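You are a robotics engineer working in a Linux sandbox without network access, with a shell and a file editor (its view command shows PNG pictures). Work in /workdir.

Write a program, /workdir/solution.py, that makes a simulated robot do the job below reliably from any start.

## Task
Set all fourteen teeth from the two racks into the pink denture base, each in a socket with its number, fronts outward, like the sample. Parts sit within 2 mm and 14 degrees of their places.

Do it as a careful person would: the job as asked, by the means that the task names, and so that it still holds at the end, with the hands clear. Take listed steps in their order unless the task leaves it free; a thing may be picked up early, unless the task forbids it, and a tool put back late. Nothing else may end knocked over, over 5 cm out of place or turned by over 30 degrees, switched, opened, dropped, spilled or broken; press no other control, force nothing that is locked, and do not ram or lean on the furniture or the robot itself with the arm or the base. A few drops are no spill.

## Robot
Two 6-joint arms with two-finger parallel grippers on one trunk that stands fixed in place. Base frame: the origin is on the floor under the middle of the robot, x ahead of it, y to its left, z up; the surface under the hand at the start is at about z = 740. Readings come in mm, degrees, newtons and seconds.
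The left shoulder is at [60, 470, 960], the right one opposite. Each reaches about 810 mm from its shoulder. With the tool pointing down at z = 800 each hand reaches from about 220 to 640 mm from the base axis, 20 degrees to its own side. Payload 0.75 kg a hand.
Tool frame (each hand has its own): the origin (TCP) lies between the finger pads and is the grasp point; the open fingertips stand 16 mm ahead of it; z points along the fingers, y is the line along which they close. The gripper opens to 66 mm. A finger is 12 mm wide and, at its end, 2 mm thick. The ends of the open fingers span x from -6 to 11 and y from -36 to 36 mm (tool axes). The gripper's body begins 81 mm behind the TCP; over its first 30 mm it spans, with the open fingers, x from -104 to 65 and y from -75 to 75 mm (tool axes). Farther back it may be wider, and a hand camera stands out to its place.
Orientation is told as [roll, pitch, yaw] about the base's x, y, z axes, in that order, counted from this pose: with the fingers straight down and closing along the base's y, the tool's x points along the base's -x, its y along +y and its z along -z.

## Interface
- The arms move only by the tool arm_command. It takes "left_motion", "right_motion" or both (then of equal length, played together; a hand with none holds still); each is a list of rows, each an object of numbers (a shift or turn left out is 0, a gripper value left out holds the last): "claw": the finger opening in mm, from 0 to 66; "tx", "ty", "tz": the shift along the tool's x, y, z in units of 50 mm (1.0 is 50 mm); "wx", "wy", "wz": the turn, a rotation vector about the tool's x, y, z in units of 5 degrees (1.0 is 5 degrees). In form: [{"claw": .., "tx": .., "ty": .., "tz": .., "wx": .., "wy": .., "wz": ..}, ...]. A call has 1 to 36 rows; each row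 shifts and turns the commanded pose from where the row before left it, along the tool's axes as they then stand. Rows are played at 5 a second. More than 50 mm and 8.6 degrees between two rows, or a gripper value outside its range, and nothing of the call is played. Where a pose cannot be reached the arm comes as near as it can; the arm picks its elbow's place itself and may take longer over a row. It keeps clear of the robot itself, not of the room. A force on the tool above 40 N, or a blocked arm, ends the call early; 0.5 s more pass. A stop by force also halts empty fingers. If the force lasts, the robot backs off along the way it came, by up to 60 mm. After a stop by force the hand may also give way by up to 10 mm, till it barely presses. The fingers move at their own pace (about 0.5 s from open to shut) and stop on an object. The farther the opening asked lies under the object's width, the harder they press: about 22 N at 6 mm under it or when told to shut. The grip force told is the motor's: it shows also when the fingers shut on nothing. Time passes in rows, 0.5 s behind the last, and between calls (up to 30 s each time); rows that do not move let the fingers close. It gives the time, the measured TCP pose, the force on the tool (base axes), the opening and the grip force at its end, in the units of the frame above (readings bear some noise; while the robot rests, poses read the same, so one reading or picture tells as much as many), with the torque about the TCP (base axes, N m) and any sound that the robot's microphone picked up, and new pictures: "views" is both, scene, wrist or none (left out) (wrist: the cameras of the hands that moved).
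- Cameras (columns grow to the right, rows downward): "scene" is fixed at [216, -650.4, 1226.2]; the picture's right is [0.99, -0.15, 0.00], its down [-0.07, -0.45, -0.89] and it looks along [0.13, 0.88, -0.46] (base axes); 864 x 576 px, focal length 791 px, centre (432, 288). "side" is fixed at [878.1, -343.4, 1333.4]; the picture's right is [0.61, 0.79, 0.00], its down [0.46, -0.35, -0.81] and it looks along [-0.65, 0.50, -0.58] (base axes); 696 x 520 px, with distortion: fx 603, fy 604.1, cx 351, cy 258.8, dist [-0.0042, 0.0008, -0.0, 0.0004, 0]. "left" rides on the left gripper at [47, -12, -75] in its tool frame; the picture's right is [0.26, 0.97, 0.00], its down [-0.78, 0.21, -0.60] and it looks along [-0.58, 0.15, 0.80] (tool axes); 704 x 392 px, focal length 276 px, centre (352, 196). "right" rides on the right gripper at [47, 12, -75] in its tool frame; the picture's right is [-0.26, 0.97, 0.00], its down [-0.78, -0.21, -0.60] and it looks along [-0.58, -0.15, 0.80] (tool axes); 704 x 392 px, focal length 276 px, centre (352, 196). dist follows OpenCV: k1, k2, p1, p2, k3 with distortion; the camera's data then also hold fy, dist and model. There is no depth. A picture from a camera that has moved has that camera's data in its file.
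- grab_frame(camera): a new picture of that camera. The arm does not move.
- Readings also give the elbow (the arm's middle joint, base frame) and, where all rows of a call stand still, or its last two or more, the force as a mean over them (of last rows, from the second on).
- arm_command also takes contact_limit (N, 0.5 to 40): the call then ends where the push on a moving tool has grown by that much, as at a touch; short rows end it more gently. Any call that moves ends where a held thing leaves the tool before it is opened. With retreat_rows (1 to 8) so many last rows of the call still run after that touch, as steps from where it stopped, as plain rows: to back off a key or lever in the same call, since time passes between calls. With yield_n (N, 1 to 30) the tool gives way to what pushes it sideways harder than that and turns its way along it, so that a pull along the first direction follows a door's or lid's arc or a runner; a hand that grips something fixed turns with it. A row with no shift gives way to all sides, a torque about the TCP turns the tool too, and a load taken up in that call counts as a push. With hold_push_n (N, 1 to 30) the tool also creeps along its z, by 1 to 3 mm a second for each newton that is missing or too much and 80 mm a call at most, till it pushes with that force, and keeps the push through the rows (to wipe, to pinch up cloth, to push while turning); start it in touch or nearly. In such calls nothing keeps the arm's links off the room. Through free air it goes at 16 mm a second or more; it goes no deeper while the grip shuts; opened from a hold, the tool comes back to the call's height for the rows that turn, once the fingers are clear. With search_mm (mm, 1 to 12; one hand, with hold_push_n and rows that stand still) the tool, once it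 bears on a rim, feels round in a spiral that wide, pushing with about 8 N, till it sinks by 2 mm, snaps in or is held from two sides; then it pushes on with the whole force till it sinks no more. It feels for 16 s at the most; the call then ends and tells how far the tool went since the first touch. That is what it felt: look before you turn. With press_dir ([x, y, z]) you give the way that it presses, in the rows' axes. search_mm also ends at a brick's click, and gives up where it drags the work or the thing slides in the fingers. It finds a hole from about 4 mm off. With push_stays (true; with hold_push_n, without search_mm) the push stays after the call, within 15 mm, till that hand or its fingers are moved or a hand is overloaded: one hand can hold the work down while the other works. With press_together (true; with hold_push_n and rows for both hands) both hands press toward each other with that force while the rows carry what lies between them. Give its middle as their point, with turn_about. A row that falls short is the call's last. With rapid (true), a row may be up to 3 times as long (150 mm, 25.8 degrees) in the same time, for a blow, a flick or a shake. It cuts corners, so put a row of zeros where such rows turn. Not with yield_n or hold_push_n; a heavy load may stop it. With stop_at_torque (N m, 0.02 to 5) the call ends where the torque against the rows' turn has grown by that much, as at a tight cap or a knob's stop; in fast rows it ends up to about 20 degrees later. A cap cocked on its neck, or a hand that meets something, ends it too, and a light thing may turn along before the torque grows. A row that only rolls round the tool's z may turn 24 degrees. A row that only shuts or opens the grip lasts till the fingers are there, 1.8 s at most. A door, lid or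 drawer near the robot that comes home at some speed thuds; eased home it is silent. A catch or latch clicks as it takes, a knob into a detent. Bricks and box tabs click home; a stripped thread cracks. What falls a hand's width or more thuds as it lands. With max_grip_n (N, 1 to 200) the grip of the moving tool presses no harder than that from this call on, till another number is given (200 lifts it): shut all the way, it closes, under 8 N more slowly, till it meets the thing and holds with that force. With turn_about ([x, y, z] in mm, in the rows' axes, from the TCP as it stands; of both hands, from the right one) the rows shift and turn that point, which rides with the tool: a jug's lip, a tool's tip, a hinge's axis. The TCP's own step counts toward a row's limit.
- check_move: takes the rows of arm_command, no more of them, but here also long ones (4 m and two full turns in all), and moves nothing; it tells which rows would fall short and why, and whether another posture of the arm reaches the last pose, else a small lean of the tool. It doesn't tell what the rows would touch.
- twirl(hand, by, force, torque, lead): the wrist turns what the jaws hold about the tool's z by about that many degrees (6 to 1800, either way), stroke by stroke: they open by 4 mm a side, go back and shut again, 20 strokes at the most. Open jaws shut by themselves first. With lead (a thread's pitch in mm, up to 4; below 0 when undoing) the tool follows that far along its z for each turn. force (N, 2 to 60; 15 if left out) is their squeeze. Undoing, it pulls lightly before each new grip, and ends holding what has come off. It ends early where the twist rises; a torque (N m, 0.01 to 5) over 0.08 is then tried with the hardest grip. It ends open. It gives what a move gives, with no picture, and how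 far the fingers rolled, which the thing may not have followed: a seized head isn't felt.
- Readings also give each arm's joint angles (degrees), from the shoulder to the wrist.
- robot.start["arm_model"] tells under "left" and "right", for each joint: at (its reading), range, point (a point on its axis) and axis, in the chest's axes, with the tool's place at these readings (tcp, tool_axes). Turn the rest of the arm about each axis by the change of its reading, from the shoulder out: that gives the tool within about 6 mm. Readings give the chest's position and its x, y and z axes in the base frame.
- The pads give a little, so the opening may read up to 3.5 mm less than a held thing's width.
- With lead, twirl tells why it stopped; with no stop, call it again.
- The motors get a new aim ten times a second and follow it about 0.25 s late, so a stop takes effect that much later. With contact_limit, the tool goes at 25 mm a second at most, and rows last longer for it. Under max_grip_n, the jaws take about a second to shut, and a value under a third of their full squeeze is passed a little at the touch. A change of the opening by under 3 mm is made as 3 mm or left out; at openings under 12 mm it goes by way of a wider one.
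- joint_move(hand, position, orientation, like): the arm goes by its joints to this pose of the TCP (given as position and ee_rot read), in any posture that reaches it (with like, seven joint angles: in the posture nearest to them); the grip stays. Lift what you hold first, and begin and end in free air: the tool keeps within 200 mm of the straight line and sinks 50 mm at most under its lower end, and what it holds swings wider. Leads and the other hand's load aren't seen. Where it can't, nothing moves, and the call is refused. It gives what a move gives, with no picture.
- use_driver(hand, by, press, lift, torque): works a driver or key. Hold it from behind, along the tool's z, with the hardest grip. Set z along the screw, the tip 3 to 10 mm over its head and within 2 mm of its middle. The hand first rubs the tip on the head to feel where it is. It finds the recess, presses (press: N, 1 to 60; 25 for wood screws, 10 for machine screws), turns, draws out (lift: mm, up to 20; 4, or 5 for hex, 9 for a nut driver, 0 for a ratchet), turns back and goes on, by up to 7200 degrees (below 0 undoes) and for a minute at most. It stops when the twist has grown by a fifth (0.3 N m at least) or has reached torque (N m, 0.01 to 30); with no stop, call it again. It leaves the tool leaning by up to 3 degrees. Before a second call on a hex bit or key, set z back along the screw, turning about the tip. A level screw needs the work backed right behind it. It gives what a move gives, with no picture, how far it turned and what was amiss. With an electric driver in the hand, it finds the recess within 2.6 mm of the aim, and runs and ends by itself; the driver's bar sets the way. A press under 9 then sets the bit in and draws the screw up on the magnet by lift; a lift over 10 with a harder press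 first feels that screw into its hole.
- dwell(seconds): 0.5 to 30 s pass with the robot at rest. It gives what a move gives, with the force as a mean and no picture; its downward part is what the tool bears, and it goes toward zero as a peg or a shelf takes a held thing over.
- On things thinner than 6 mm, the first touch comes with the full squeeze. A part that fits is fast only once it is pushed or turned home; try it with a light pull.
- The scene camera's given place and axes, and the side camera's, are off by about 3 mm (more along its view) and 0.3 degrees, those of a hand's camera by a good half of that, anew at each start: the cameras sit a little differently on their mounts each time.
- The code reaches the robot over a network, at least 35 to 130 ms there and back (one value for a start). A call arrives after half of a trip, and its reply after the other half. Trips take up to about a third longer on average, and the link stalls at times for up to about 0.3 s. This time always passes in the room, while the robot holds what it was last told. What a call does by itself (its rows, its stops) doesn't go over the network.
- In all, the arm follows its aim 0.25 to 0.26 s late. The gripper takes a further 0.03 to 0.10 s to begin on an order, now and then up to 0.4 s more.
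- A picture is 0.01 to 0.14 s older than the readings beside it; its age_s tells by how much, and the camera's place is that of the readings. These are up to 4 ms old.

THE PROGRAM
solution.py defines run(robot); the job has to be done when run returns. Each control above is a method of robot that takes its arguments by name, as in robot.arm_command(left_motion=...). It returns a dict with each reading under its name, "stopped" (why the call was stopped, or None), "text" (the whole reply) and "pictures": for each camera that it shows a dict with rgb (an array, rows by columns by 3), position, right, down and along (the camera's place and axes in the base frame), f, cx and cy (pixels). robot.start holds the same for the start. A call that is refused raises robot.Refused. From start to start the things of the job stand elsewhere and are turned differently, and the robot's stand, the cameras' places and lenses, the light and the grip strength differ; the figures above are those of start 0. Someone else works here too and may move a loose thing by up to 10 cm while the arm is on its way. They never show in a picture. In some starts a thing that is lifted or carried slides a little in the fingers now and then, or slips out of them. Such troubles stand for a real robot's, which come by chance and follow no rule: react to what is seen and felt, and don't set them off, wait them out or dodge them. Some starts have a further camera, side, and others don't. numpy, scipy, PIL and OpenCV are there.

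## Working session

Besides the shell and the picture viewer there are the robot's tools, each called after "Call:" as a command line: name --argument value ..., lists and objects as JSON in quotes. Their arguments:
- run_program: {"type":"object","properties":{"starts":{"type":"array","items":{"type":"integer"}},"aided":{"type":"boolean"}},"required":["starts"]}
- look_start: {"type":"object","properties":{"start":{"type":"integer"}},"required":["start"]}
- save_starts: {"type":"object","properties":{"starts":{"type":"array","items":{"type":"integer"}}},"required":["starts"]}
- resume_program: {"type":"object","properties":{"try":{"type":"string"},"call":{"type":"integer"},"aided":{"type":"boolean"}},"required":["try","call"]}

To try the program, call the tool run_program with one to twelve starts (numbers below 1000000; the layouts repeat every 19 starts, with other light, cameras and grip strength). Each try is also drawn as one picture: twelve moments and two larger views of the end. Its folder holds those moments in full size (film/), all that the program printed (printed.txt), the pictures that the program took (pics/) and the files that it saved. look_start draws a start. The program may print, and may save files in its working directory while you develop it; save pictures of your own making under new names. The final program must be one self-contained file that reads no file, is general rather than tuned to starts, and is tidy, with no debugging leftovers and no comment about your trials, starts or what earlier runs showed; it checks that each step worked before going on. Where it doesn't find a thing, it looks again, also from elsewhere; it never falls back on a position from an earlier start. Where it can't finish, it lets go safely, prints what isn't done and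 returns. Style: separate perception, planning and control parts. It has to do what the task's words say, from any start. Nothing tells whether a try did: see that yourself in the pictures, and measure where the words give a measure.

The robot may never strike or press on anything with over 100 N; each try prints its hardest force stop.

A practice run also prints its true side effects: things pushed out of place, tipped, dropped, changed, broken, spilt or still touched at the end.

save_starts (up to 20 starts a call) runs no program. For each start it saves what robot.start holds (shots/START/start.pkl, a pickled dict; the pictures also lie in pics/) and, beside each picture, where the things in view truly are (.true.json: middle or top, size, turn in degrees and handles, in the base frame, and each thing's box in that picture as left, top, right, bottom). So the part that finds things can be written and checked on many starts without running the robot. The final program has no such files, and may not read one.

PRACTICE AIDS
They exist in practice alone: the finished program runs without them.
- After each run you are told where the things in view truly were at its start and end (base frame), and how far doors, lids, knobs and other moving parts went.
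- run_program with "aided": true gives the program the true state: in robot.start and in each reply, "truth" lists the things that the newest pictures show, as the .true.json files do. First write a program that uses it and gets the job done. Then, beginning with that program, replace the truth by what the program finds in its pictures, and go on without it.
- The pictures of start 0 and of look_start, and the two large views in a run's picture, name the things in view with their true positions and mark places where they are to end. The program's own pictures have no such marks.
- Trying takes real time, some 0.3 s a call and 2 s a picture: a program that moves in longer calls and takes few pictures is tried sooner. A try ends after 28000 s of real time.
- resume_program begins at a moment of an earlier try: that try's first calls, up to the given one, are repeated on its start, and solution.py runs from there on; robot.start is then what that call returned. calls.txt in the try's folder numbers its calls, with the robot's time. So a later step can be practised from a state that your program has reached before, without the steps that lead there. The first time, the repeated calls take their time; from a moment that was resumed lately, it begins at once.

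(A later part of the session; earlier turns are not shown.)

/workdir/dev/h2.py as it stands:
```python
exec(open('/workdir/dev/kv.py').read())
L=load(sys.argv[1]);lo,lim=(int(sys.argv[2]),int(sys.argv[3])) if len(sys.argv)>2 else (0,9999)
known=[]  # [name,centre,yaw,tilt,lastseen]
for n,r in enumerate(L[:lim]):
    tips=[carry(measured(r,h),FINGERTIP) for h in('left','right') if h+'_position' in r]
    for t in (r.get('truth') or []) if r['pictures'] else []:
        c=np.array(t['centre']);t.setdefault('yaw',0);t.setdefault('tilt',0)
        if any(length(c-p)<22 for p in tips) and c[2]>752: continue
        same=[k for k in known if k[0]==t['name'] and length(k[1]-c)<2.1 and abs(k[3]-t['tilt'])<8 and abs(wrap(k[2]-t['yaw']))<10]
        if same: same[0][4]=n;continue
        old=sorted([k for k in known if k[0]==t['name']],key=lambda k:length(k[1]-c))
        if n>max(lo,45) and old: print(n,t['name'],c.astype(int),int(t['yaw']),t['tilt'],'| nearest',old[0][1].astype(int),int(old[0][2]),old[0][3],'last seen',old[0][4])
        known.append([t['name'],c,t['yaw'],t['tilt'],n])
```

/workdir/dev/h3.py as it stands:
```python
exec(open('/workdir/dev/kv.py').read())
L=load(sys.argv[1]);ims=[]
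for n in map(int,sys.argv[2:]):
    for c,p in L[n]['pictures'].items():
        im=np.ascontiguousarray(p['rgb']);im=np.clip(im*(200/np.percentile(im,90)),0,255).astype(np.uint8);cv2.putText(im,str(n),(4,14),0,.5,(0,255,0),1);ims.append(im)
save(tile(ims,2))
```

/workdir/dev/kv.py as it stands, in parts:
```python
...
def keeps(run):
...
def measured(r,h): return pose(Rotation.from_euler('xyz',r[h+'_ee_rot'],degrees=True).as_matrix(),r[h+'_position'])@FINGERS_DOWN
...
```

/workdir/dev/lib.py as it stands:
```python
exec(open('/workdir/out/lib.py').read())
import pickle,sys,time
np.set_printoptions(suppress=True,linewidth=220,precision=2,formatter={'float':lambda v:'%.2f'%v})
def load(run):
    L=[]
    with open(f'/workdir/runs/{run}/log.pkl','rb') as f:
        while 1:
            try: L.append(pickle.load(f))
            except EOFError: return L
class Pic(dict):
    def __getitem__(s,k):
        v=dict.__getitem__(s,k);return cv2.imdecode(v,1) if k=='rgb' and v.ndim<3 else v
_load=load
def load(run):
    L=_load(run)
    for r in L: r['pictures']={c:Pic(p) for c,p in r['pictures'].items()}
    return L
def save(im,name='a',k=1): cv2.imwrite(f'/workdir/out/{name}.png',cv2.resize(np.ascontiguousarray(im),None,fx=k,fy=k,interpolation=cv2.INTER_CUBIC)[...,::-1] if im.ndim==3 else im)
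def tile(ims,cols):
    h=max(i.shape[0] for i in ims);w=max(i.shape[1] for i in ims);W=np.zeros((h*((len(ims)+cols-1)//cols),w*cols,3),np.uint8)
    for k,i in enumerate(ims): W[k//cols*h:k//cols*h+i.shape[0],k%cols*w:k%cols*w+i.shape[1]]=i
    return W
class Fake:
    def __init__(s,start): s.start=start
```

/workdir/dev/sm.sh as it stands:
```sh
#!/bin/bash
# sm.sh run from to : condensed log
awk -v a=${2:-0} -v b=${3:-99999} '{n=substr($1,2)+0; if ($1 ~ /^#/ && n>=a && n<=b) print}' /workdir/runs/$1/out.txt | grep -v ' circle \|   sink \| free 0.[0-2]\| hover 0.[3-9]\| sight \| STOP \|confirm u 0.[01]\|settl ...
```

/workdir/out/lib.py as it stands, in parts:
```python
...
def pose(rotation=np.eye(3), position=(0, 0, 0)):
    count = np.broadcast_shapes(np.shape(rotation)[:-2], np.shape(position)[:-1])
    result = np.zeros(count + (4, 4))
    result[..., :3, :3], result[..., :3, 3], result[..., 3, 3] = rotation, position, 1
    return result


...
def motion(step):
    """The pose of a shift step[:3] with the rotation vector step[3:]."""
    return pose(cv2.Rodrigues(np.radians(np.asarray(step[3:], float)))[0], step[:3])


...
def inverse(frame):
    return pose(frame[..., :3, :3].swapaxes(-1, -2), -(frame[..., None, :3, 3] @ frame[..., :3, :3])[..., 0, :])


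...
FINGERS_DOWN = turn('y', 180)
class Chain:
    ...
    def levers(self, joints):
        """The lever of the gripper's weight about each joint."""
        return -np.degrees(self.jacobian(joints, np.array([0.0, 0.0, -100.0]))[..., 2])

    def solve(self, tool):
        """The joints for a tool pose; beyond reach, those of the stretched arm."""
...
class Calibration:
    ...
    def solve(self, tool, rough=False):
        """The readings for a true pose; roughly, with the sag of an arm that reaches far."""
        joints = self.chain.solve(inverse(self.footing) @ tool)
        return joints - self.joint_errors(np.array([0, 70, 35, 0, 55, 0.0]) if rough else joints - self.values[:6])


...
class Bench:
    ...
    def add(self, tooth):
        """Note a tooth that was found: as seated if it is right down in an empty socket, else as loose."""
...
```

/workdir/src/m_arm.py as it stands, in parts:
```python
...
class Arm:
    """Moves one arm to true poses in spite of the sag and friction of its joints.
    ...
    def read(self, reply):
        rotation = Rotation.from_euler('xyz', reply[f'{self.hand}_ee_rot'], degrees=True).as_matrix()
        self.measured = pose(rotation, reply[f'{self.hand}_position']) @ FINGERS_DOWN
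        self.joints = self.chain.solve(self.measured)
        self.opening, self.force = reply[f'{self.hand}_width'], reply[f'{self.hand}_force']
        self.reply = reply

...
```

```bash
cd /workdir; export OMP_NUM_THREADS=1; cat > dev/l3.py <<'E'
# windowed fit of a Cartesian offset of the tracked aim
exec(open('/workdir/dev/kv.py').read())
run,h,a,b=sys.argv[1],sys.argv[2],int(sys.argv[3]),int(sys.argv[4])
L,K,ch=keeps(run);aim=measured(L[0],h);c=ch[h];D=[];sig=np.array([.05,.2,.2,.12,.15,.12])
for n,r in enumerate(L):
    kw=r['kw']
    if r['call']=='joint_move' and kw['hand']==h: aim=pose(Rotation.from_euler('xyz',kw['orientation'],degrees=True).as_matrix(),kw['position'])@FINGERS_DOWN;continue
    elif h+'_motion' in kw:
        J=[c.solve(aim)]
        for x in kw[h+'_motion']: aim=aim@motion([50*x['tx'],50*x['ty'],50*x['tz'],5*x['wx'],5*x['wy'],5*x['wz']]);J.append(c.solve(aim))
        if r['stopped']: aim=measured(r,h);continue
    else: continue
    if not a<=n<=b or len(J)<5: continue
    j=c.solve(measured(r,h));q=c.solve(aim);res=j-q-Arm.SAG*c.levers(j)-Arm.BIAS
    A=np.array([(c.solve(pose(position=aim[:3,3]+e[:3])@motion(np.r_[0,0,0,e[3:]])@pose(aim[:3,:3]))-q)/.01 for e in np.eye(6)*.01]).T
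    D.append((n,A/sig[:,None],res/sig))
for i in range(0,len(D)-5,10):
    W=D[i:i+10];A=np.vstack([w[1] for w in W]);y=np.concatenate([w[2] for w in W]);x=np.linalg.lstsq(A,y,rcond=None)[0]
    print(W[0][0],W[-1][0],x,'rms %.2f -> %.2f'%(y.std(),(y-A@x).std()))
E
python3 dev/l3.py 014_start9 left 429 708; echo; python3 dev/l3.py 014_start11 left 149 548; echo; python3 dev/l3.py 014_start17 left 241 486; python3 - <<'E'
exec(open('/workdir/dev/kv.py').read())
L=load('014_start9')
for n in (429,713,695): print(L[n]['kw'] if n!=695 else L[n]['kw']['left_motion'][:2]);print(L[n]['text'][:900]);print(L[n]['time']-L[n-1]['time'])
E
```

```text
439 472 [-0.03 -0.33 0.11 0.01 -0.05 -0.03] rms 1.35 -> 1.28
473 504 [-0.16 -0.46 0.14 0.01 -0.01 0.03] rms 1.41 -> 1.26
505 531 [-0.26 -0.15 -1.50 0.17 0.17 -0.04] rms 1.69 -> 1.27
541 575 [0.17 -0.12 0.25 0.05 -0.02 -0.07] rms 2.01 -> 1.87
576 597 [0.22 -0.15 -0.20 -0.03 0.06 0.03] rms 1.86 -> 1.79
598 612 [0.92 -0.65 0.50 -0.15 -0.06 -0.02] rms 2.16 -> 1.77
624 640 [0.83 -1.61 2.04 -0.20 -0.14 -0.09] rms 2.24 -> 1.56
642 676 [0.18 -1.14 -0.76 0.04 -0.01 0.01] rms 1.69 -> 1.10
677 699 [0.68 -1.85 -1.04 0.00 -0.05 0.06] rms 2.86 -> 1.31

174 201 [-0.04 0.06 -0.94 0.06 0.12 0.01] rms 1.33 -> 1.21
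202 224 [-0.04 0.31 0.29 0.04 -0.06 -0.04] rms 1.62 -> 1.57
225 248 [-0.62 0.99 -0.82 0.18 0.07 -0.09] rms 1.57 -> 1.29
249 266 [-0.99 0.09 0.84 -0.05 -0.06 -0.06] rms 2.08 -> 1.52
267 296 [-0.72 0.50 0.81 -0.03 0.00 0.08] rms 1.64 -> 1.20
297 326 [-0.84 1.83 -0.36 0.11 0.15 -0.03] rms 2.39 -> 1.54
339 366 [-0.72 1.86 -0.47 0.07 0.15 0.07] rms 2.29 -> 1.69
381 418 [-0.67 1.99 0.40 0.08 0.04 -0.01] rms 2.62 -> 1.28
419 485 [-0.78 2.36 -0.50 0.06 0.15 -0.09] rms 3.57 -> 1.40
486 530 [-1.17 2.13 1.29 0.06 0.10 -0.14] rms 3.19 -> 1.52

242 276 [0.19 1.14 0.41 0.17 -0.02 -0.15] rms 2.52 -> 2.16
277 294 [1.65 -0.49 -0.78 0.05 -0.07 -0.05] rms 2.69 -> 2.16
295 312 [1.58 0.15 -0.05 0.06 -0.44 0.07] rms 3.50 -> 2.56
313 328 [0.49 0.44 -0.07 0.24 0.06 -0.05] rms 2.33 -> 1.60
329 354 [1.87 -1.29 1.90 -0.09 -0.16 -0.04] rms 2.88 -> 1.80
355 375 [0.98 -0.04 -0.18 0.14 -0.02 0.13] rms 2.64 -> 1.94
376 391 [-1.56 -0.38 -0.33 0.25 0.46 0.11] rms 4.33 -> 2.51
397 409 [0.21 -0.90 0.92 0.12 0.15 0.11] rms 3.21 -> 1.49
410 437 [0.40 -0.46 -0.54 0.27 0.15 -0.01] rms 3.04 -> 1.35
442 470 [1.02 -0.16 -0.81 0.13 0.26 0.04] rms 3.35 -> 1.38
{'hand': 'left', 'position': [340.99272978511783, 420.3534003559606, 973.358841323424], 'orientation': [0.0, 0.0, -9.999999999999998]}
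time: 907.9
left_position: [340.8, 420.0, 973.4]
left_ee_rot: [-0.1, 0.0, -9.9]
left_force: [0.4, 1.3, 4.2]
left_torque: [-0.01, 0.19, -0.02]
left_width: 66.1
left_grasp_force: 0.0
left_joint angles: [10.1, -11.3, 0.0, 119.3, 0.1, 72.1, 0.1]
left_elbow: [60.2, 470.1, 1266.0]
right_position: [339.8, -420.8, 969.6]
right_ee_rot: [-0.1, 0.6, 10.2]
right_force: [-0.2, -0.9, 0.1]
right_torque: [-0.01, -0.01, 0.04]
right_width: 40.2
right_grasp_force: 0.1
right_joint angles: [10.1, -10.8, 0.0, 119.5, -0.1, 71.9, -0.1]
right_elbow: [61.9, -470.0, 1266.2]
chest position: [-0.0, -0.1, 960.0]
chest axes: [[1.0, 0.0, 0.0], [0.0, 1.0, 0.0], [0.0, 0.0, 1.0]]
0.7999999999999545
{'hand': 'left', 'position': [340.99272978511783, 420.3534003559606, 973.358841323424], 'orientation': [0.0, 0.0, -9.999999999999998]}
time: 1368.3
left_position: [340.2, 420.6, 972.3]
left_ee_rot: [-0.3, -0.1, -10.1]
left_force: [-2.3, 1.4, -0.7]
left_torque: [-0.05, -0.19, 0.0]
left_width: 16.8
left_grasp_force: 0.0
left_joint angles: [9.8, -11.4, 0.0, 119.6, 0.3, 71.7, -0.4]
left_elbow: [59.1, 470.0, 1266.0]
right_position: [339.9, -420.8, 969.7]
right_ee_rot: [0.1, 0.7, 9.8]
right_force: [0.2, 0.0, -0.6]
right_torque: [0.01, 0.0, 0.04]
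right_width: 66.1
right_grasp_force: 0.0
right_joint angles: [9.8, -10.7, 0.0, 119.5, 0.1, 72.0, 0.0]
right_elbow: [63.0, -469.9, 1265.8]
chest position: [-0.0, -0.1, 960.0]
chest axes: [[1.0, 0.0, 0.0], [0.0, 1.0, 0.0], [0.0, 0.0, 1.0]]
stops so far: 1, the hardest at 40 N
0.7999999999999545
[{'tx': -0.23236056008847755, 'ty': 0.0976620014974219, 'tz': -0.2661305611178682, 'wx': -0.48318133241544936, 'wy': 0.14866119050544924, 'wz': -0.40488633642061556, 'claw': 66.0}, {'tx': 0.001164810053707015, 'ty': -0.002096287426240906, 'tz': -0.00994534508313791, 'wx': -0.5338231653965744, 'wy': 0.592081640451015, 'wz': -1.4865535422038727}]
time: 1338.8
left_position: [504.5, 34.2, 854.1]
left_ee_rot: [-2.1, -31.5, -24.4]
left_force: [-0.5, 0.2, -1.2]
left_torque: [-0.15, -0.02, 0.01]
left_width: 65.5
left_grasp_force: 0.1
left_joint angles: [47.6, 42.5, 0.0, 70.4, -16.1, 38.1, 32.6]
left_elbow: [226.0, 287.9, 1141.0]
right_position: [339.9, -420.8, 969.7]
right_ee_rot: [0.1, 0.7, 9.8]
right_force: [0.2, 0.7, 0.6]
right_torque: [-0.03, 0.01, 0.0]
right_width: 66.1
right_grasp_force: 0.0
right_joint angles: [9.8, -10.7, 0.0, 119.5, 0.1, 72.0, 0.0]
right_elbow: [63.0, -469.9, 1265.8]
left joints allow a turn about the tool's z of: [200.0, -140.0]
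chest position: [-0.0, -0.1, 960.0]
chest axes: [[1.0, 0.0, 0.0], [0.0, 1.0, 0.0], [0.0, 0.0, 1.0]]
3.0
```

```bash
cd /workdir; export OMP_NUM_THREADS=1; cat > dev/l4.py <<'E'
exec(open('/workdir/dev/kv.py').read())
sig=np.array([.05,.2,.2,.12,.15,.12])
for run,h,a,b in (('014_start9','left',600,698),('014_start11','left',330,548),('014_start17','left',400,486)):
  L,K,ch=keeps(run);c=ch[h]
  for name,f,g in [('none',lambda v:v,None),('r3',lambda v:np.round(v,3),None),('r4',lambda v:np.round(v,4),None),('f16',lambda v:np.float16(v).astype(float),None)]+[('pose %g %g'%p,lambda v:v,p) for p in((.1,.1),(.1,.01),(.01,.01),(.1,0),(0,.1),(0,.01))]+[('row %g %g'%p,lambda v:v,p+(1,)) for p in((.1,.1),(.1,.01),(.01,.01),(.1,0),(0,.01))]:
    aim=measured(L[0],h);R=[]
    def q(aim):
        e=Rotation.from_matrix((aim@inverse(FINGERS_DOWN))[:3,:3]).as_euler('xyz',degrees=True);p=aim[:3,3]
        if g[0]: p=np.round(p/g[0])*g[0]
        if g[1]: e=np.round(e/g[1])*g[1]
        return pose(Rotation.from_euler('xyz',e,degrees=True).as_matrix(),p)@FINGERS_DOWN
    for n,r in enumerate(L[:b]):
        kw=r['kw']
        if r['call']=='joint_move' and kw['hand']==h: aim=pose(Rotation.from_euler('xyz',kw['orientation'],degrees=True).as_matrix(),kw['position'])@FINGERS_DOWN;continue
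        elif h+'_motion' in kw:
            for x in kw[h+'_motion']:
                aim=aim@motion(f(np.array([x[k] for k in('tx','ty','tz','wx','wy','wz')]))*[50,50,50,5,5,5])
                if g and len(g)>2: aim=q(aim)
            if g: aim=q(aim)
            if r['stopped']: aim=measured(r,h);continue
        else: continue
        if n>=a and len(kw[h+'_motion'])>3:
            j=c.solve(measured(r,h));R.append((j-c.solve(aim)-Arm.SAG*c.levers(j)-Arm.BIAS)/sig)
    print(run,name,'%.2f'%np.sqrt(np.mean(np.square(R))))
E
python3 dev/l4.py
```

```text
014_start9 none 2.21
014_start9 r3 3.07
014_start9 r4 2.27
014_start9 f16 2.29
014_start9 pose 0.1 0.1 4.60
014_start9 pose 0.1 0.01 2.30
014_start9 pose 0.01 0.01 2.11
014_start9 pose 0.1 0 2.27
014_start9 pose 0 0.1 5.10
014_start9 pose 0 0.01 2.12
014_start9 row 0.1 0.1 6.49
014_start9 row 0.1 0.01 2.86
014_start9 row 0.01 0.01 2.14
014_start9 row 0.1 0 2.07
014_start9 row 0 0.01 2.16
014_start11 none 2.93
014_start11 r3 2.86
014_start11 r4 2.96
014_start11 f16 2.87
014_start11 pose 0.1 0.1 4.58
014_start11 pose 0.1 0.01 3.44
014_start11 pose 0.01 0.01 2.84
014_start11 pose 0.1 0 3.51
014_start11 pose 0 0.1 4.75
014_start11 pose 0 0.01 2.88
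014_start11 row 0.1 0.1 7.81
014_start11 row 0.1 0.01 2.97
014_start11 row 0.01 0.01 2.44
014_start11 row 0.1 0 2.88
014_start11 row 0 0.01 2.44
014_start17 none 3.15
014_start17 r3 4.08
014_start17 r4 3.18
014_start17 f16 3.14
014_start17 pose 0.1 0.1 5.27
014_start17 pose 0.1 0.01 3.51
014_start17 pose 0.01 0.01 3.01
014_start17 pose 0.1 0 3.60
014_start17 pose 0 0.1 4.48
014_start17 pose 0 0.01 3.01
014_start17 row 0.1 0.1 4.90
014_start17 row 0.1 0.01 3.07
014_start17 row 0.01 0.01 2.68
014_start17 row 0.1 0 4.58
014_start17 row 0 0.01 2.81
```

```bash
cd /workdir; export OMP_NUM_THREADS=1; cat > dev/k5.py <<'E'
exec(open('/workdir/dev/kv.py').read())
rows=[]
for run in sys.argv[1:]:
    L=[r for r in load(run) if 'left_width' in r]
    for n in range(2,len(L)-3):
        for h in('left','right'):
            m=L[n]['kw'].get(h+'_motion')
            if m and len(m)==2 and m[0].get('claw',0)>0 and L[n-1].get(h+'_grasp_force',0)>5:
                rows.append((round(m[0]['claw']-L[n-1][h+'_width']),L[n-1][h+'_width'],round(m[0]['claw'],1),[L[n+i][h+'_width'] for i in range(2)],round(L[n]['time']-L[n-1]['time'],1),bool(L[n+1]['stopped']),run[9:]))
rows.sort()
for r in rows:
    if r[0]<8: print(*r[1:],end=' ; ')
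E
python3 dev/k5.py 014_start9 014_start17 014_start5 014_start11 014_start10
```

```text
3.8 7.8 [7.3, 7.3] 1.1 False 11 ; 3.8 7.8 [7.4, 7.4] 1.1 False 10 ; 3.8 7.8 [7.5, 7.5] 1.0 False 17 ; 3.8 7.8 [7.7, 7.7] 1.1 False 9 ; 4.2 8.2 [8.8, 8.8] 1.1 False 9 ; 4.3 8.3 [8.6, 8.6] 1.1 False 5 ; 4.4 8.4 [8.7, 8.7] 1.6 False 10 ; 4.5 8.5 [9.0, 9.0] 1.1 False 17 ; 4.5 8.5 [9.0, 9.0] 1.1 False 17 ; 4.6 8.6 [9.0, 9.0] 1.0 False 11 ; 4.6 8.6 [9.1, 9.1] 1.3 False 10 ; 4.6 8.6 [9.4, 9.4] 1.0 False 11 ; 4.7 8.7 [9.0, 9.0] 1.2 False 5 ; 4.7 8.7 [9.4, 9.4] 1.1 False 5 ; 4.7 8.7 [9.4, 9.4] 1.3 False 5 ; 4.8 8.8 [9.5, 9.5] 1.1 False 10 ; 4.8 8.8 [9.5, 9.5] 1.1 False 17 ; 5.0 9.0 [7.8, 8.2] 1.1 False 17 ; 5.0 9.0 [10.1, 10.1] 1.4 False 5 ; 5.1 9.1 [8.6, 8.6] 1.1 False 10 ; 5.2 9.2 [8.6, 8.4] 1.1 False 11 ; 5.2 9.2 [8.6, 8.6] 1.0 False 11 ; 5.2 9.2 [8.8, 8.4] 1.1 False 9 ; 5.2 9.2 [8.8, 8.8] 1.1 False 9 ; 5.2 9.2 [8.8, 8.8] 1.2 False 9 ; 5.2 9.2 [8.8, 8.8] 1.2 False 9 ; 5.2 9.2 [8.8, 8.8] 1.6 False 17 ; 5.3 9.3 [8.6, 8.6] 1.1 False 10 ; 5.3 9.3 [9.1, 8.7] 1.1 False 10 ; 5.4 9.4 [8.6, 8.6] 1.1 False 5 ; 5.5 9.5 [8.8, 8.8] 1.1 False 17 ; 5.7 9.7 [9.0, 9.0] 1.0 False 11 ; 5.8 9.8 [9.4, 9.4] 1.1 False 5 ; 6.6 10.6 [10.5, 10.5] 1.1 False 9 ; 6.6 10.6 [10.8, 10.8] 1.1 False 9 ; 6.7 10.7 [10.7, 10.7] 1.0 False 11 ; 6.7 10.7 [10.7, 10.7] 1.0 False 11 ; 6.7 10.7 [10.7, 10.7] 1.1 False 11 ; 6.8 10.8 [10.8, 10.8] 1.0 False 17 ; 6.8 10.8 [10.8, 10.8] 1.1 False 10 ; 6.8 10.8 [10.8, 10.8] 1.1 False 5 ; 6.8 10.8 [10.8, 10.8] 1.2 False 5 ; 6.8 10.8 [11.2, 11.2] 1.1 False 5 ; 6.8 10.8 [13.2, 16.2] 1.2 True 17 ; 6.9 10.9 [10.9, 10.9] 1.0 False 11 ; 6.9 10.9 [10.9, 10.9] 1.0 False 11 ; 6.9 10.9 [10.9, 10.9] 1.1 False 11 ; 7.0 11.0 [10.8, 10.8] 1.1 False 9 ; 7.0 11.0 [11.0, 11.0] 1.0 False 17 ; 7.0 11.0 [11.0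, 11.0] 1.1 False 10 ; 7.0 11.0 [11.0, 11.0] 1.1 False 10 ; 7.4 11.4 [11.4, 11.4] 1.1 False 10 ; 7.5 11.5 [11.5, 11.5] 1.1 False 17 ; 7.8 11.8 [11.8, 11.8] 1.0 False 11 ; 8.0 12.0 [12.2, 12.2] 1.1 False 9 ; 8.4 12.4 [12.4, 12.6] 1.0 False 11 ; 8.4 12.4 [12.6, 12.6] 1.2 False 11 ; 8.5 12.5 [12.5, 12.5] 1.1 False 17 ; 8.5 12.5 [13.2, 12.5] 1.6 True 17 ; 8.6 12.6 [12.2, 12.6] 1.1 False 5 ; 8.6 12.6 [12.5, 12.5] 1.1 False 10 ; 8.6 12.6 [12.5, 12.5] 1.1 False 10 ; 8.6 12.6 [12.6, 12.6] 1.0 False 11 ; 8.6 12.6 [12.6, 12.6] 1.1 False 5 ; 8.6 12.6 [12.6, 12.6] 1.1 False 5 ; 8.6 12.6 [12.6, 12.6] 1.2 False 5 ; 8.8 12.8 [12.6, 12.6] 1.1 False 9 ; 8.8 12.8 [12.6, 12.6] 1.1 False 9 ; 8.8 12.8 [12.8, 12.8] 1.0 False 17 ; 8.8 12.8 [13.6, 12.6] 1.1 True 9 ; 
```

```bash
cd /workdir; export OMP_NUM_THREADS=1; W=170 dev/sm.sh 014_start9 40 99999 | grep -v 'seats\|letting\|in hand\|inspected\|gripped\|sunk' | head -120; python3 dev/h2.py 014_start9 0 9999 | head -60
```

```text
#40 rims [5.7 3.2 2.3 1.9 2.5 1.8 3.7 3.5 3.0 2.9 2.7 2.5 4.0 3.2 1.9 6.2] marks 19
#40 base [515.8 32.8 804.5] -176.33306606845858 16
#43 examined molar [433.6 235.5 744.0] yaw -152 tilt 81 3 u 0.10 lead 1.67 dz -6.6 | molar d[5.4 -2.5 -0.0] yaw -147 tilt 81
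#46 examined premolar [338.1 151.8 747.5] yaw 145 tilt 0 3 u 0.10 lead 1.91 dz -1.7 | premola d[5.9 -1.8 0.5] yaw 146 tilt 0
#49 examined canine [396.4 99.9 748.2] yaw -145 tilt 0 3 u 0.14 lead 1.31 dz -2.2 | canine d[5.6 -1.9 0.8] yaw -140 tilt 0
#52 examined lateral [369.9 73.0 747.3] yaw 36 tilt 0 3 u 0.09 lead 2.19 dz -1.8 | lateral d[6.1 -1.0 0.7] yaw 33 tilt 0
#55 examined molar [353.3 8.3 746.6] yaw 78 tilt 0 3 u 0.11 lead 1.79 dz -1.9 | molar d[5.7 -1.3 1.4] yaw 77 tilt 0
#58 examined molar [435.3 42.7 747.4] yaw 32 tilt 0 3 u 0.09 lead 1.85 dz -1.5 | molar d[5.7 -1.7 0.6] yaw 31 tilt 0
#63 examined premolar [390.0 -87.5 747.5] yaw 148 tilt 0 3 u 0.06 lead 3.60 dz -1.6 | premola d[6.0 -0.5 0.5] yaw 149 tilt 0
#66 examined central [418.4 -119.6 747.7] yaw -143 tilt 0 3 u 0.07 lead 1.68 dz -2.4 | central d[5.6 -0.4 1.3] yaw -142 tilt 0
#69 examined premolar [505.0 -129.8 746.9] yaw -5 tilt 0 3 u 0.06 lead 2.63 dz -1.9 | premola d[6.0 -0.2 1.1] yaw 177 tilt 0
#72 examined central [515.7 -87.9 748.2] yaw -70 tilt 0 3 u 0.06 lead 2.31 dz -1.9 | central d[5.3 -1.1 0.8] yaw -68 tilt 0
#75 examined molar [529.5 -203.2 746.3] yaw -0 tilt 0 3 u 0.07 lead 2.07 dz -2.5 | molar d[5.5 -0.8 1.7] yaw 179 tilt 0
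#78 examined canine [536.6 -295.3 747.5] yaw -64 tilt 0 3 u 0.06 lead 2.91 dz -2.7 | canine d[6.4 0.3 1.5] yaw -64 tilt 0
#83 examined lateral [535.3 121.1 748.1] yaw 68 tilt 0 3 u 0.09 lead 2.52 dz -0.8 | lateral d[5.7 -2.1 -0.1] yaw 68 tilt 0
#86 examined premolar [553.5 359.2 748.0] yaw 156 tilt 0 3 u 0.09 lead 2.39 dz -0.7 | premola d[5.5 -3.2 0.0] yaw -22 tilt 0
#86 base [515.4 32.8 804.5] -176.28538484723376 missing []
#86 ----- molar [433.6 235.5 744.0] for 7 left left lean -51 skew 0  w 9.8
#91 settled [-0.1 0.5 -0.3]
#138 put down [382.5 200.3 742.8] yaw 13 tilt 81
#143 down [390.5 204.9 740.4] tilt 81.2
#148 examined molar [387.7 203.7 743.8] yaw 14 tilt 80 3 u 0.12 lead 1.53 dz -6.6 | molar d[6.3 -1.7 0.2] yaw 18 tilt 81
#150 ----- molar [529.0 -203.7 747.7] for 7 right right lean 28 skew 15  w 10.2
#182 ----- premolar [504.5 -130.2 747.7] for 5 left right lean 39 skew 0  w 5.9
#191 settled [0.4 -0.2 -0.2]
#225 ----- lateral [369.2 73.1 748.1] for 2 right left lean 15 skew 15  w 5.5
#232 settled [0.2 -0.2 -0.1]
#249 ----- canine [536.4 -295.5 748.8] for 3 right right lean 28 skew 0 rolling w 6.9
#257 settled [0.5 -0.1 -0.2]
#277 ----- molar [387.7 203.7 743.8] for 7 left left lean 38 skew 0  w 9.8
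#302 TROUBLE the left arm stopped:  3 (left hand): the held thing left the tool; the commanded pose is now the measured one
#308 ----- central [418.2 -119.8 748.3] for 1 left left lean 34 skew 0  w 7.1
#322 settled [-0.6 0.0 -0.1]
#326 free nan
#344 ----- central [515.9 -88.0 748.4] for 1 right right lean 8 skew 0  w 7.1
#361 settled [-0.2 -0.0 -1.1]
#364 put down [396.0 -30.0 740.0] yaw -120 tilt 0
#369 down [395.0 -30.3 740.4] tilt 0.8
#374 examined central [395.6 -32.1 748.9] yaw -117 tilt 0 3 u 0.06 lead 2.25 dz -1.0 | central d[6.4 0.1 0.1] yaw -118 tilt 0
#374 ----- lateral [534.8 121.3 748.1] for 2 left left lean 15 skew 0 rolling w 5.9
#382 settled [-0.1 0.5 -0.3]
#385 put down [390.0 202.0 740.0] yaw 0 tilt 0
#391 down [386.8 203.2 739.3] tilt 0.9
#396 examined lateral [394.5 195.9 742.1] yaw -177 tilt 84 3 u 0.14 lead 1.44 dz -8.3 | lateral d[7.5 -1.9 -0.1] yaw -140 tilt 84
#396 ----- lateral [394.5 195.9 742.1] for 2 left left lean 42 skew 5 rolling w 5.2
#398 confirm u 0.20 [-1.0 0.3 -0.0 0.0 0.0 -0.3]
#402 settled [1.0 -0.4 1.3]
#404 TROUBLE the fingers did not close properly on the lateral
#408 search [395.3 195.6 745.2] ['lateral']
#415 nothing at [549.9 39.1 750.2]
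#436 ----- central [395.6 -32.1 748.9] for 1 right left lean 15 skew 0  w 7.1
#443 settled [0.1 -0.3 0.6]
#473 ----- canine [395.7 99.6 748.8] for 3 left left lean 22 skew 0 rolling w 6.9
#480 settled [0.2 -0.1 0.5]
#506 ----- premolar [337.5 151.6 747.8] for 4 left left lean -18 skew 0  w 8.2
#510 settled [-0.1 -0.4 0.1]
#564 put down [382.0 122.0 740.0] yaw 180 tilt 0
#570 down [382.8 124.4 740.9] tilt 0.7
#575 examined premolar [382.9 123.2 742.5] yaw 171 tilt 81 3 u 0.11 lead 2.69 dz -7.7 | premola d[6.1 -2.2 -0.5] yaw 172 tilt 81
#577 ----- premolar [382.9 123.2 742.5] for 4 left left lean 81 skew 1  w 8.2
#586 settled [0.1 -0.3 0.1]
#589 put down [377.3 115.9 741.3] yaw 51 tilt 81
#594 down [381.8 125.2 740.1] tilt 81.0
#599 examined premolar [381.2 122.8 742.3] yaw 51 tilt 82 3 u 0.15 lead 2.41 dz -8.0 | premola d[6.8 -0.8 -0.3] yaw 53 tilt 81
#599 ----- premolar [552.6 358.8 747.8] for 4 left left lean 22 skew 0  w 8.2
#604 settled [-0.3 -0.3 0.6]
#626 ----- molar [352.9 8.4 747.7] for 6 right left lean 22 skew 0  w 9.8
#659 ----- premolar [381.2 122.8 742.3] for 5 right left lean 40 skew 3  w 8.2
#661 confirm u 0.24 [-0.4 0.6 0.0 0.0 0.0 0.1]
#671 settled [0.8 -0.7 1.5]
#696 ----- premolar [389.7 -87.6 747.8] for 4 right left lean 22 skew 0  w 8.2
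#709 TROUBLE the left arm stopped:  3 (left hand):  40 N
#713 search [399.7 -100.1 804.4] ['lateral']
#722 nothing at [195.6 59.6 750.2]
#725 nothing at [178.4 60.0 750.2]
#728 nothing at [549.6 22.4 750.2]
#749 ----- premolar [390.7 -86.6 747.8] for 4 right right lean 28 skew 0  w 8.2
#760 settled [0.2 -0.4 -0.6]
#763 put down [366.0 74.0 740.0] yaw 105 tilt 0
#768 down [367.2 74.0 740.2] tilt 0.6
#775 examined premolar [364.9 74.7 747.7] yaw 104 tilt 0 3 u 0.10 lead 2.47 dz -1.3 | premola d[6.1 -1.7 0.3] yaw 105 tilt 0
#775 ----- premolar [364.9 74.7 747.7] for 4 right left lean 22 skew 0  w 8.2
#779 settled [0.5 -0.0 0.6]
#810 ----- molar [434.8 42.8 747.7] for 6 left left lean 34 skew 0  w 9.8
#819 settled [0.2 -0.3 0.5]
#849 search None ['lateral']
#870 search None ['lateral']
#889 examined lateral [476.8 22.8 792.5] yaw -165 tilt 80 2 u 0.33 lead 1.11 dz 47.2 | molar d[19.2 1.2 12.5] yaw 83 tilt 0
#890 examined lateral [476.7 16.9 791.7] yaw 12 tilt 104 3 u 0.31 lead 1.18 dz 42.7 | molar d[18.3 -2.9 13.3] yaw -91 tilt 0
#891 search None ['lateral']
#912 search None ['lateral']
#919 STRAY lateral [535.1 64.0 795.1] yaw 118 tilt 80 u 0.38 lead 1.00 | central d[-11.1 -8.0 10.9] yaw 172 tilt 0
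#919 search None ['lateral']
#934 nothing at [487.8 18.2 750.2]
#937 nothing at [495.4 41.7 750.2]
#941 examined premolar [473.1 189.9 749.6] yaw -13 tilt 0 3 u 0.77 lead inf dz 3.3 | central d[41.9 -134.9 56.4] yaw -164 tilt 0
#944 nothing at [528.5 68.9 750.2]
#949 examined premolar [475.0 170.6 749.9] yaw -16 tilt 0 2 u 0.81 lead inf dz 2.2 | central d[40.0 -115.6 56.1] yaw -164 tilt 0
#953 examined premolar [464.7 229.6 752.2] yaw 33 tilt 83 3 u 0.76 lead 1.11 dz 2.8 | central d[50.3 -174.6 53.8] yaw -164 tilt 0
#955 nothing at [793.1 495.2 750.2]
#959 examined premolar [467.0 209.7 751.9] yaw 46 tilt 83 3 u 0.77 lead 1.01 dz 3.0 | central d[48.0 -154.7 54.1] yaw -164 tilt 0
#961 nothing at [800.5 549.3 750.2]
#967 examined premolar [461.4 271.1 751.8] yaw 3 tilt 90 3 u 0.97 lead 1.01 dz 2.6 | central d[53.6 -216.1 54.2] yaw -164 tilt 0
#971 examined premolar [462.0 250.5 752.6] yaw 0 tilt 85 3 u 0.76 lead 1.00 dz 3.0 | central d[53.0 -195.5 53.4] yaw -164 tilt 0
#983 nothing at [522.3 15.9 750.2]
#987 examined lateral [453.4 -171.0 751.8] yaw 90 tilt 79 3 u 0.60 lead 1.03 dz 2.8 | molar d[41.6 185.0 53.2] yaw -91 tilt 0
#991 examined lateral [451.5 -151.6 749.7] yaw -157 tilt 0 3 u 0.54 lead 1.05 dz 3.0 | molar d[43.5 165.6 55.3] yaw -91 tilt 0
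#995 examined premolar [449.2 -110.6 752.2] yaw 35 tilt 86 3 u 0.71 lead 1.15 dz 2.8 | molar d[45.8 124.6 52.8] yaw -91 tilt 0
#999 examined premolar [454.3 -130.8 751.2] yaw 178 tilt 82 3 u 0.73 lead 1.00 dz 2.4 | molar d[40.7 144.8 53.8] yaw -91 tilt 0
#1002 nothing at [566.9 -457.7 750.2]
146 molar [394 202 744] 18 81 | nearest [439 233 744] -147 81 last seen 92
176 molar [495  14 807] -91 3 | nearest [441  41 748] 31 0 last seen 176
219 premolar [545  37 808] 108 3 | nearest [ 511 -130  748] 177 0 last seen 192
224 premolar [545  36 805] 113 0 | nearest [545  37 808] 108 3 last seen 219
245 lateral incisor [508  52 807] -153 4 | nearest [541 119 748] 68 0 last seen 236
271 canine [503  46 808] -121 2 | nearest [402  98 749] -140 0 last seen 271
276 lateral incisor [508  52 805] -143 0 | nearest [508  52 807] -153 4 last seen 271
276 canine [503  47 806] -125 0 | nearest [503  46 808] -121 2 last seen 271
300 molar [549  18 806] -80 2 | nearest [495  14 807] -91 3 last seen 290
340 central incisor [524  56 807] 166 5 | nearest [521 -89 749] -68 0 last seen 340
372 central incisor [402 -32 749] -118 0 | nearest [ 424 -120  749] -142 0 last seen 323
394 lateral incisor [402 194 742] -140 84 | nearest [376  72 748] 33 0 last seen 233
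468 central incisor [516  55 810] -169 1 | nearest [524  56 807] 166 5 last seen 449
471 central incisor [515  55 806] -165 0 | nearest [516  55 810] -169 1 last seen 468
502 canine [537  49 807] 140 4 | nearest [503  47 806] -125 0 last seen 486
573 premolar [389 121 742] 172 81 | nearest [344 150 748] 146 0 last seen 511
597 premolar [388 122 742] 53 81 | nearest [389 121 742] 172 81 last seen 587
622 premolar [542  43 806] -61 4 | nearest [545  37 808] 108 3 last seen 219
655 molar [495  25 806] 81 1 | nearest [495  14 807] -91 3 last seen 655
691 premolar [498  33 808] -100 1 | nearest [542  43 806] -61 4 last seen 677
694 premolar [497  33 805] -104 0 | nearest [498  33 808] -100 1 last seen 691
773 premolar [371  73 748] 105 0 | nearest [389 121 742] 172 81 last seen 587
804 premolar [499  40 805] -114 2 | nearest [497  33 805] -104 0 last seen 804
842 molar [547  27 805] -78 5 | nearest [549  18 806] -80 2 last seen 825
```

```bash
cd /workdir; export OMP_NUM_THREADS=1; W=200 dev/sm.sh 014_start9 374 412; W=200 dev/sm.sh 014_start9 506 600; python3 dev/h3.py 014_start9 398 403 409 410 411 412; cat dev/h6.py; python3 - <<'E'
exec(open('/workdir/dev/kv.py').read())
L=load('014_start9')
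for n in (403,409,410,411,412,413,415,1000):
    print(n,[(t['name'][:4],np.round(t['centre']).astype(int).tolist(),t['tilt']) for t in L[n].get('truth') or [] if 'lateral' in t['name']])
E
```

```text
#374 examined central [395.6 -32.1 748.9] yaw -117 tilt 0 3 u 0.06 lead 2.25 dz -1.0 | central d[6.4 0.1 0.1] yaw -118 tilt 0
#374 ----- lateral [534.8 121.3 748.1] for 2 left left lean 15 skew 0 rolling w 5.9
#382 settled [-0.1 0.5 -0.3]
#384 gripped 4.5 4.7 4.7
#385 in hand u 0.11 [-0.2 0.1 -0.2 6.4 10.7 1.8] tip [1.7 -0.5 -0.9] w 4.5 tilt 11 | lateral d[6.0 -2.0 -0.2] yaw 68 tilt 0
#385 put down [390.0 202.0 740.0] yaw 0 tilt 0
#391 down [386.8 203.2 739.3] tilt 0.9
#396 examined lateral [394.5 195.9 742.1] yaw -177 tilt 84 3 u 0.14 lead 1.44 dz -8.3 | lateral d[7.5 -1.9 -0.1] yaw -140 tilt 84
#396 ----- lateral [394.5 195.9 742.1] for 2 left left lean 42 skew 5 rolling w 5.2
#398 confirm u 0.20 [-1.0 0.3 -0.0 0.0 0.0 -0.3]
#402 settled [1.0 -0.4 1.3]
#404 gripped 0.0 2.8 4.0
#404 TROUBLE the fingers did not close properly on the lateral
#408 search [395.3 195.6 745.2] ['lateral']
#506 seats 2 [('3 left', '1.00', 2)]
#506 inspected | canine d[6.1 -1.5 0.9] yaw 132 tilt 0
#506 ----- premolar [337.5 151.6 747.8] for 4 left left lean -18 skew 0  w 8.2
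#510 settled [-0.1 -0.4 0.1]
#512 gripped 7.0 7.0 7.0
#513 in hand u 0.15 [0.1 0.7 -0.0 4.3 0.8 1.2] tip [0.3 -0.1 0.1] w 7.0 tilt 4 | premola d[7.2 -2.7 -0.8] yaw 146 tilt 0
#514 in hand u 0.12 [0.1 -0.2 0.0 4.0 1.0 -2.7] tip [0.3 -1.2 0.1] w 7.0 tilt 18 | premola d[6.1 -0.9 -0.5] yaw -107 tilt 18
#530 sunk [-0.2 0.2 1.0] -> [0.3 -0.5 0.3] room 5.9 5.9 6.6
#540 sunk [0.9 0.0 5.4] -> [0.5 -1.0 -0.3] room 5.9 5.9 6.6
#555 sunk [-1.5 -0.9 3.2] -> [-0.5 -2.1 -0.7] room 5.9 5.9 7.0
#562 sunk [0.1 0.0 2.4] -> [1.0 -1.4 -0.8] room 5.9 5.9 7.0
#564 in hand u 0.13 [0.4 -0.0 -0.0 1.7 3.1 -7.8] tip [0.8 -0.8 0.1] w 7.0 tilt 18 | premola d[6.2 0.6 0.2] yaw -105 tilt 39
#564 put down [382.0 122.0 740.0] yaw 180 tilt 0
#570 down [382.8 124.4 740.9] tilt 0.7
#575 examined premolar [382.9 123.2 742.5] yaw 171 tilt 81 3 u 0.11 lead 2.69 dz -7.7 | premola d[6.1 -2.2 -0.5] yaw 172 tilt 81
#577 seats 2 []
#577 inspected | canine d[5.6 -1.1 0.9] yaw 132 tilt 5
#577 ----- premolar [382.9 123.2 742.5] for 4 left left lean 81 skew 1  w 8.2
#586 settled [0.1 -0.3 0.1]
#588 gripped 7.0 7.0 7.0
#589 in hand u 0.09 [0.1 0.0 0.1 1.7 0.4 -0.4] tip [0.1 0.1 0.1] w 7.0 tilt 81 | premola d[6.0 -1.7 0.2] yaw -173 tilt 81
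#589 put down [377.3 115.9 741.3] yaw 51 tilt 81
#594 down [381.8 125.2 740.1] tilt 81.0
#599 examined premolar [381.2 122.8 742.3] yaw 51 tilt 82 3 u 0.15 lead 2.41 dz -8.0 | premola d[6.8 -0.8 -0.3] yaw 53 tilt 81
#599 ----- premolar [552.6 358.8 747.8] for 4 left left lean 22 skew 0  w 8.2
exec(open('/workdir/dev/kv.py').read())
L,K,ch=keeps(sys.argv[1]);a,b=map(int,sys.argv[2:4]);cal={}
for k in K:
    for d in k.get('views',[]):
        if k['n']<=b or d['hand'] not in cal: c=Calibration(ch[d['hand']],d['cal'][1]);c.values=d['cal'][0];cal[d['hand']]=c
for n in range(a,b+1):
    r=L[n];h='left' if 'left_motion' in r['kw'] else 'right' if 'right_motion' in r['kw'] else None
    if not h: print(n,r['call']);continue
    rows=r['kw'][h+'_motion'];j=ch[h].solve(measured(r,h));T=cal[h].tool(j);low=carry(T,finger_points(r[h+'_width']))[:,2].min();body=carry(T,BODY_POINTS)[:,2].min()
    print(n,h[0],len(rows),'mm',np.array([50*length([x['tx'],x['ty'],x['tz']]) for x in rows[:4]]).round(1),rows[0].get('claw',''),'tip',carry(T,FINGERTIP).round(1),'low %.1f body %.0f w %.1f'%(low,body,r[h+'_width']),'F',np.array(r[h+'_force']).round(),(r['stopped'] or '')[60:80])
403 [('late', [402, 194, 742], 84), ('late', [508, 52, 805], 0)]
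409 [('late', [508, 52, 805], 0)]
410 [('late', [508, 52, 805], 0)]
411 [('late', [508, 52, 805], 0)]
412 [('late', [508, 52, 805], 0)]
413 [('late', [508, 52, 805], 0)]
415 [('late', [508, 52, 805], 0)]
1000 [('late', [508, 52, 805], 0)]
```

View /workdir/out/a.png

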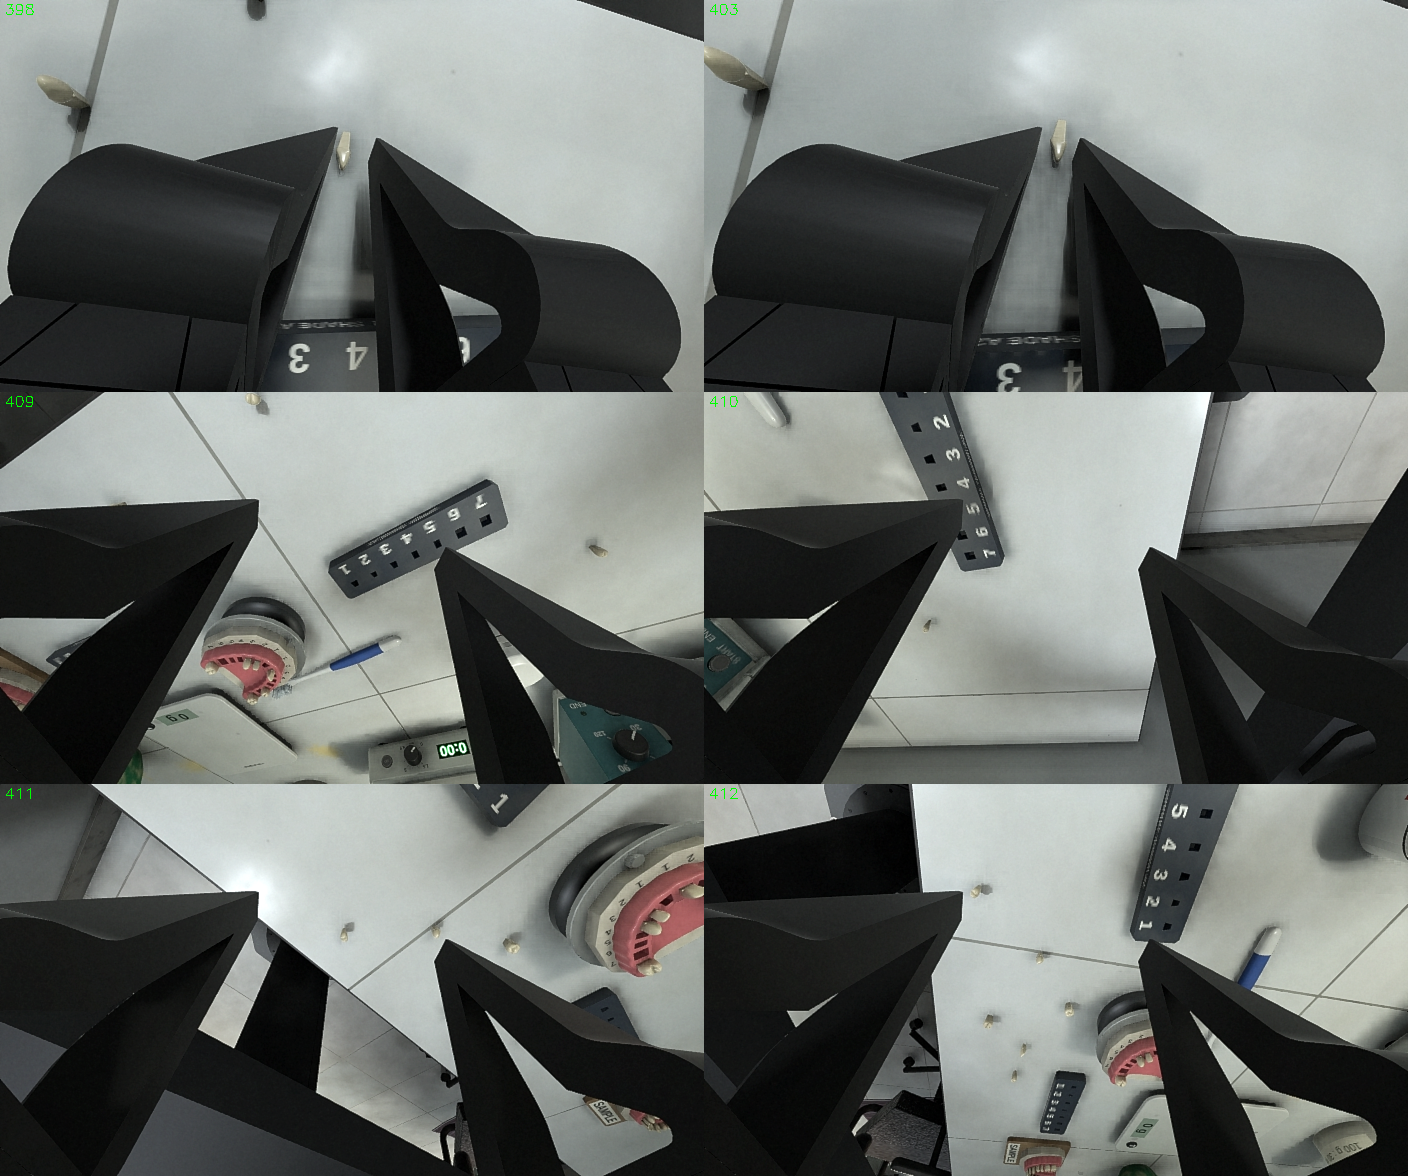

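```bash
cd /workdir; export OMP_NUM_THREADS=1; ls runs/014_start9 | head -30; cat runs/014_start9/printed.txt | tail -20; python3 dev/h6.py 014_start9 396 408; python3 - <<'E'
exec(open('/workdir/dev/kv.py').read())
L=load('014_start9')
for n in (404,405): print(L[n]['text'])
seen=set()
for n,r in enumerate(L):
    if n>403 and r['pictures']:
        for t in r.get('truth') or []:
            if 'lateral' in t['name']:
                k=tuple(np.round(np.array(t['centre'])/3).astype(int)*3)
                if k not in seen: seen.add(k);print(n,t['centre'],t['tilt'])
E
grep -n "max_grip" -r dev/*.py src/*.py | head
```

```text
calls.txt
film
film.png
keep.pkl
log.pkl
out.txt
pics
printed.txt
solution.py
#1002 t2156 nothing at [566.9 -457.7 750.2]
Not done: no tooth is seen to be set in socket 2 left.
wall 2996 cpu 373 mem 299

396 l 17 mm [44.50 3.80 6.20 7.10] 40.0 tip [375.30 212.40 804.80] low 802.4 body 848 w 39.5 F [0.00 2.00 -2.00] 
397 l 9 mm [52.70 31.90 19.60 9.30] 13.150920464739913 tip [396.00 196.40 791.40] low 788.1 body 808 w 13.6 F [5.00 -3.00 0.00] 
398 l 5 mm [17.90 10.70 10.70 0.00]  tip [395.20 198.00 759.20] low 755.8 body 775 w 13.6 F [-2.00 1.00 -1.00] 
399 l 5 mm [14.20 3.70 3.70 0.00]  tip [395.00 195.90 747.00] low 743.6 body 762 w 13.6 F [-8.00 3.00 0.00] 
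400 l 3 mm [12.10 0.00 11.80]  tip [397.10 195.60 748.40] low 745.1 body 766 w 13.6 F [0.00 -1.00 -1.00] 
401 l 2 mm [17.70 0.00]  tip [395.70 196.10 744.90] low 741.6 body 761 w 13.6 F [-4.00 3.00 7.00] 
402 l 2 mm [2.10 0.00]  tip [395.70 196.10 744.90] low 741.6 body 761 w 13.6 F [-3.00 3.00 9.00] 
403 grab_frame
404 l 2 mm [15.80 0.00] 0.0 tip [395.30 195.60 745.20] low 741.9 body 761 w 0.0 F [-5.00 3.00 1.00] 
405 l 2 mm [0.60 0.00] 8.0 tip [395.50 195.70 745.20] low 741.9 body 761 w 8.0 F [2.00 -0.00 -1.00] 
406 l 7 mm [18.00 8.00 8.00 8.00]  tip [395.00 195.90 783.90] low 780.5 body 800 w 8.0 F [2.00 -1.00 -2.00] 
407 l 11 mm [71.10 22.10 34.60 54.90]  tip [334.40 424.70 965.80] low 965.4 body 1045 w 8.0 F [-0.00 -1.00 1.00] 
408 joint_move
time: 846.5
left_position: [414.3, 187.4, 752.2]
left_ee_rot: [-5.9, 39.9, -6.3]
left_force: [-5.0, 3.2, 0.8]
left_torque: [-0.06, -0.09, 0.07]
left_width: 0.0
left_grasp_force: 22.8
left_joint angles: [29.7, 62.1, 0.0, 56.4, 20.5, 96.7, 21.4]
left_elbow: [314.0, 325.1, 1047.9]
right_position: [339.8, -420.7, 970.4]
right_ee_rot: [-0.1, 0.5, 10.2]
right_force: [-1.3, 0.3, 0.6]
right_torque: [0.0, -0.04, 0.06]
right_width: 40.2
right_grasp_force: 0.0
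right_joint angles: [10.1, -10.9, 0.0, 119.5, -0.1, 71.9, -0.1]
right_elbow: [61.9, -470.0, 1266.2]
left joints allow a turn about the tool's z of: [190.0, -150.0]
chest position: [-0.0, -0.1, 960.0]
chest axes: [[1.0, 0.0, 0.0], [0.0, 1.0, 0.0], [0.0, 0.0, 1.0]]
heard: thud
time: 847.5
left_position: [414.5, 187.5, 752.2]
left_ee_rot: [-6.0, 39.8, -6.4]
left_force: [2.1, -0.5, -0.6]
left_torque: [-0.05, -0.06, 0.06]
left_width: 8.0
left_grasp_force: 0.1
left_joint angles: [29.7, 62.0, 0.0, 56.5, 20.5, 96.4, 21.3]
left_elbow: [314.0, 325.1, 1047.9]
right_position: [339.8, -420.7, 970.4]
right_ee_rot: [-0.1, 0.5, 10.2]
right_force: [0.2, -0.2, 0.7]
right_torque: [0.0, -0.04, 0.0]
right_width: 40.2
right_grasp_force: 0.0
right_joint angles: [10.1, -10.9, 0.0, 119.5, -0.1, 71.9, -0.1]
right_elbow: [61.9, -470.0, 1266.2]
left joints allow a turn about the tool's z of: [190.0, -150.0]
chest position: [-0.0, -0.1, 960.0]
chest axes: [[1.0, 0.0, 0.0], [0.0, 1.0, 0.0], [0.0, 0.0, 1.0]]
409 [508.0, 52.0, 805.0] 0
dev/t2.py:34:        arm.grip(0,max_grip_n=force,look=True);note('grip',force,arm.opening,arm.reply[arm.hand+'_grasp_force'],'moved',step_of(inverse(t0)@arm.tool));kv('grip',arm,kind=m.shape.kind,held=held)
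```

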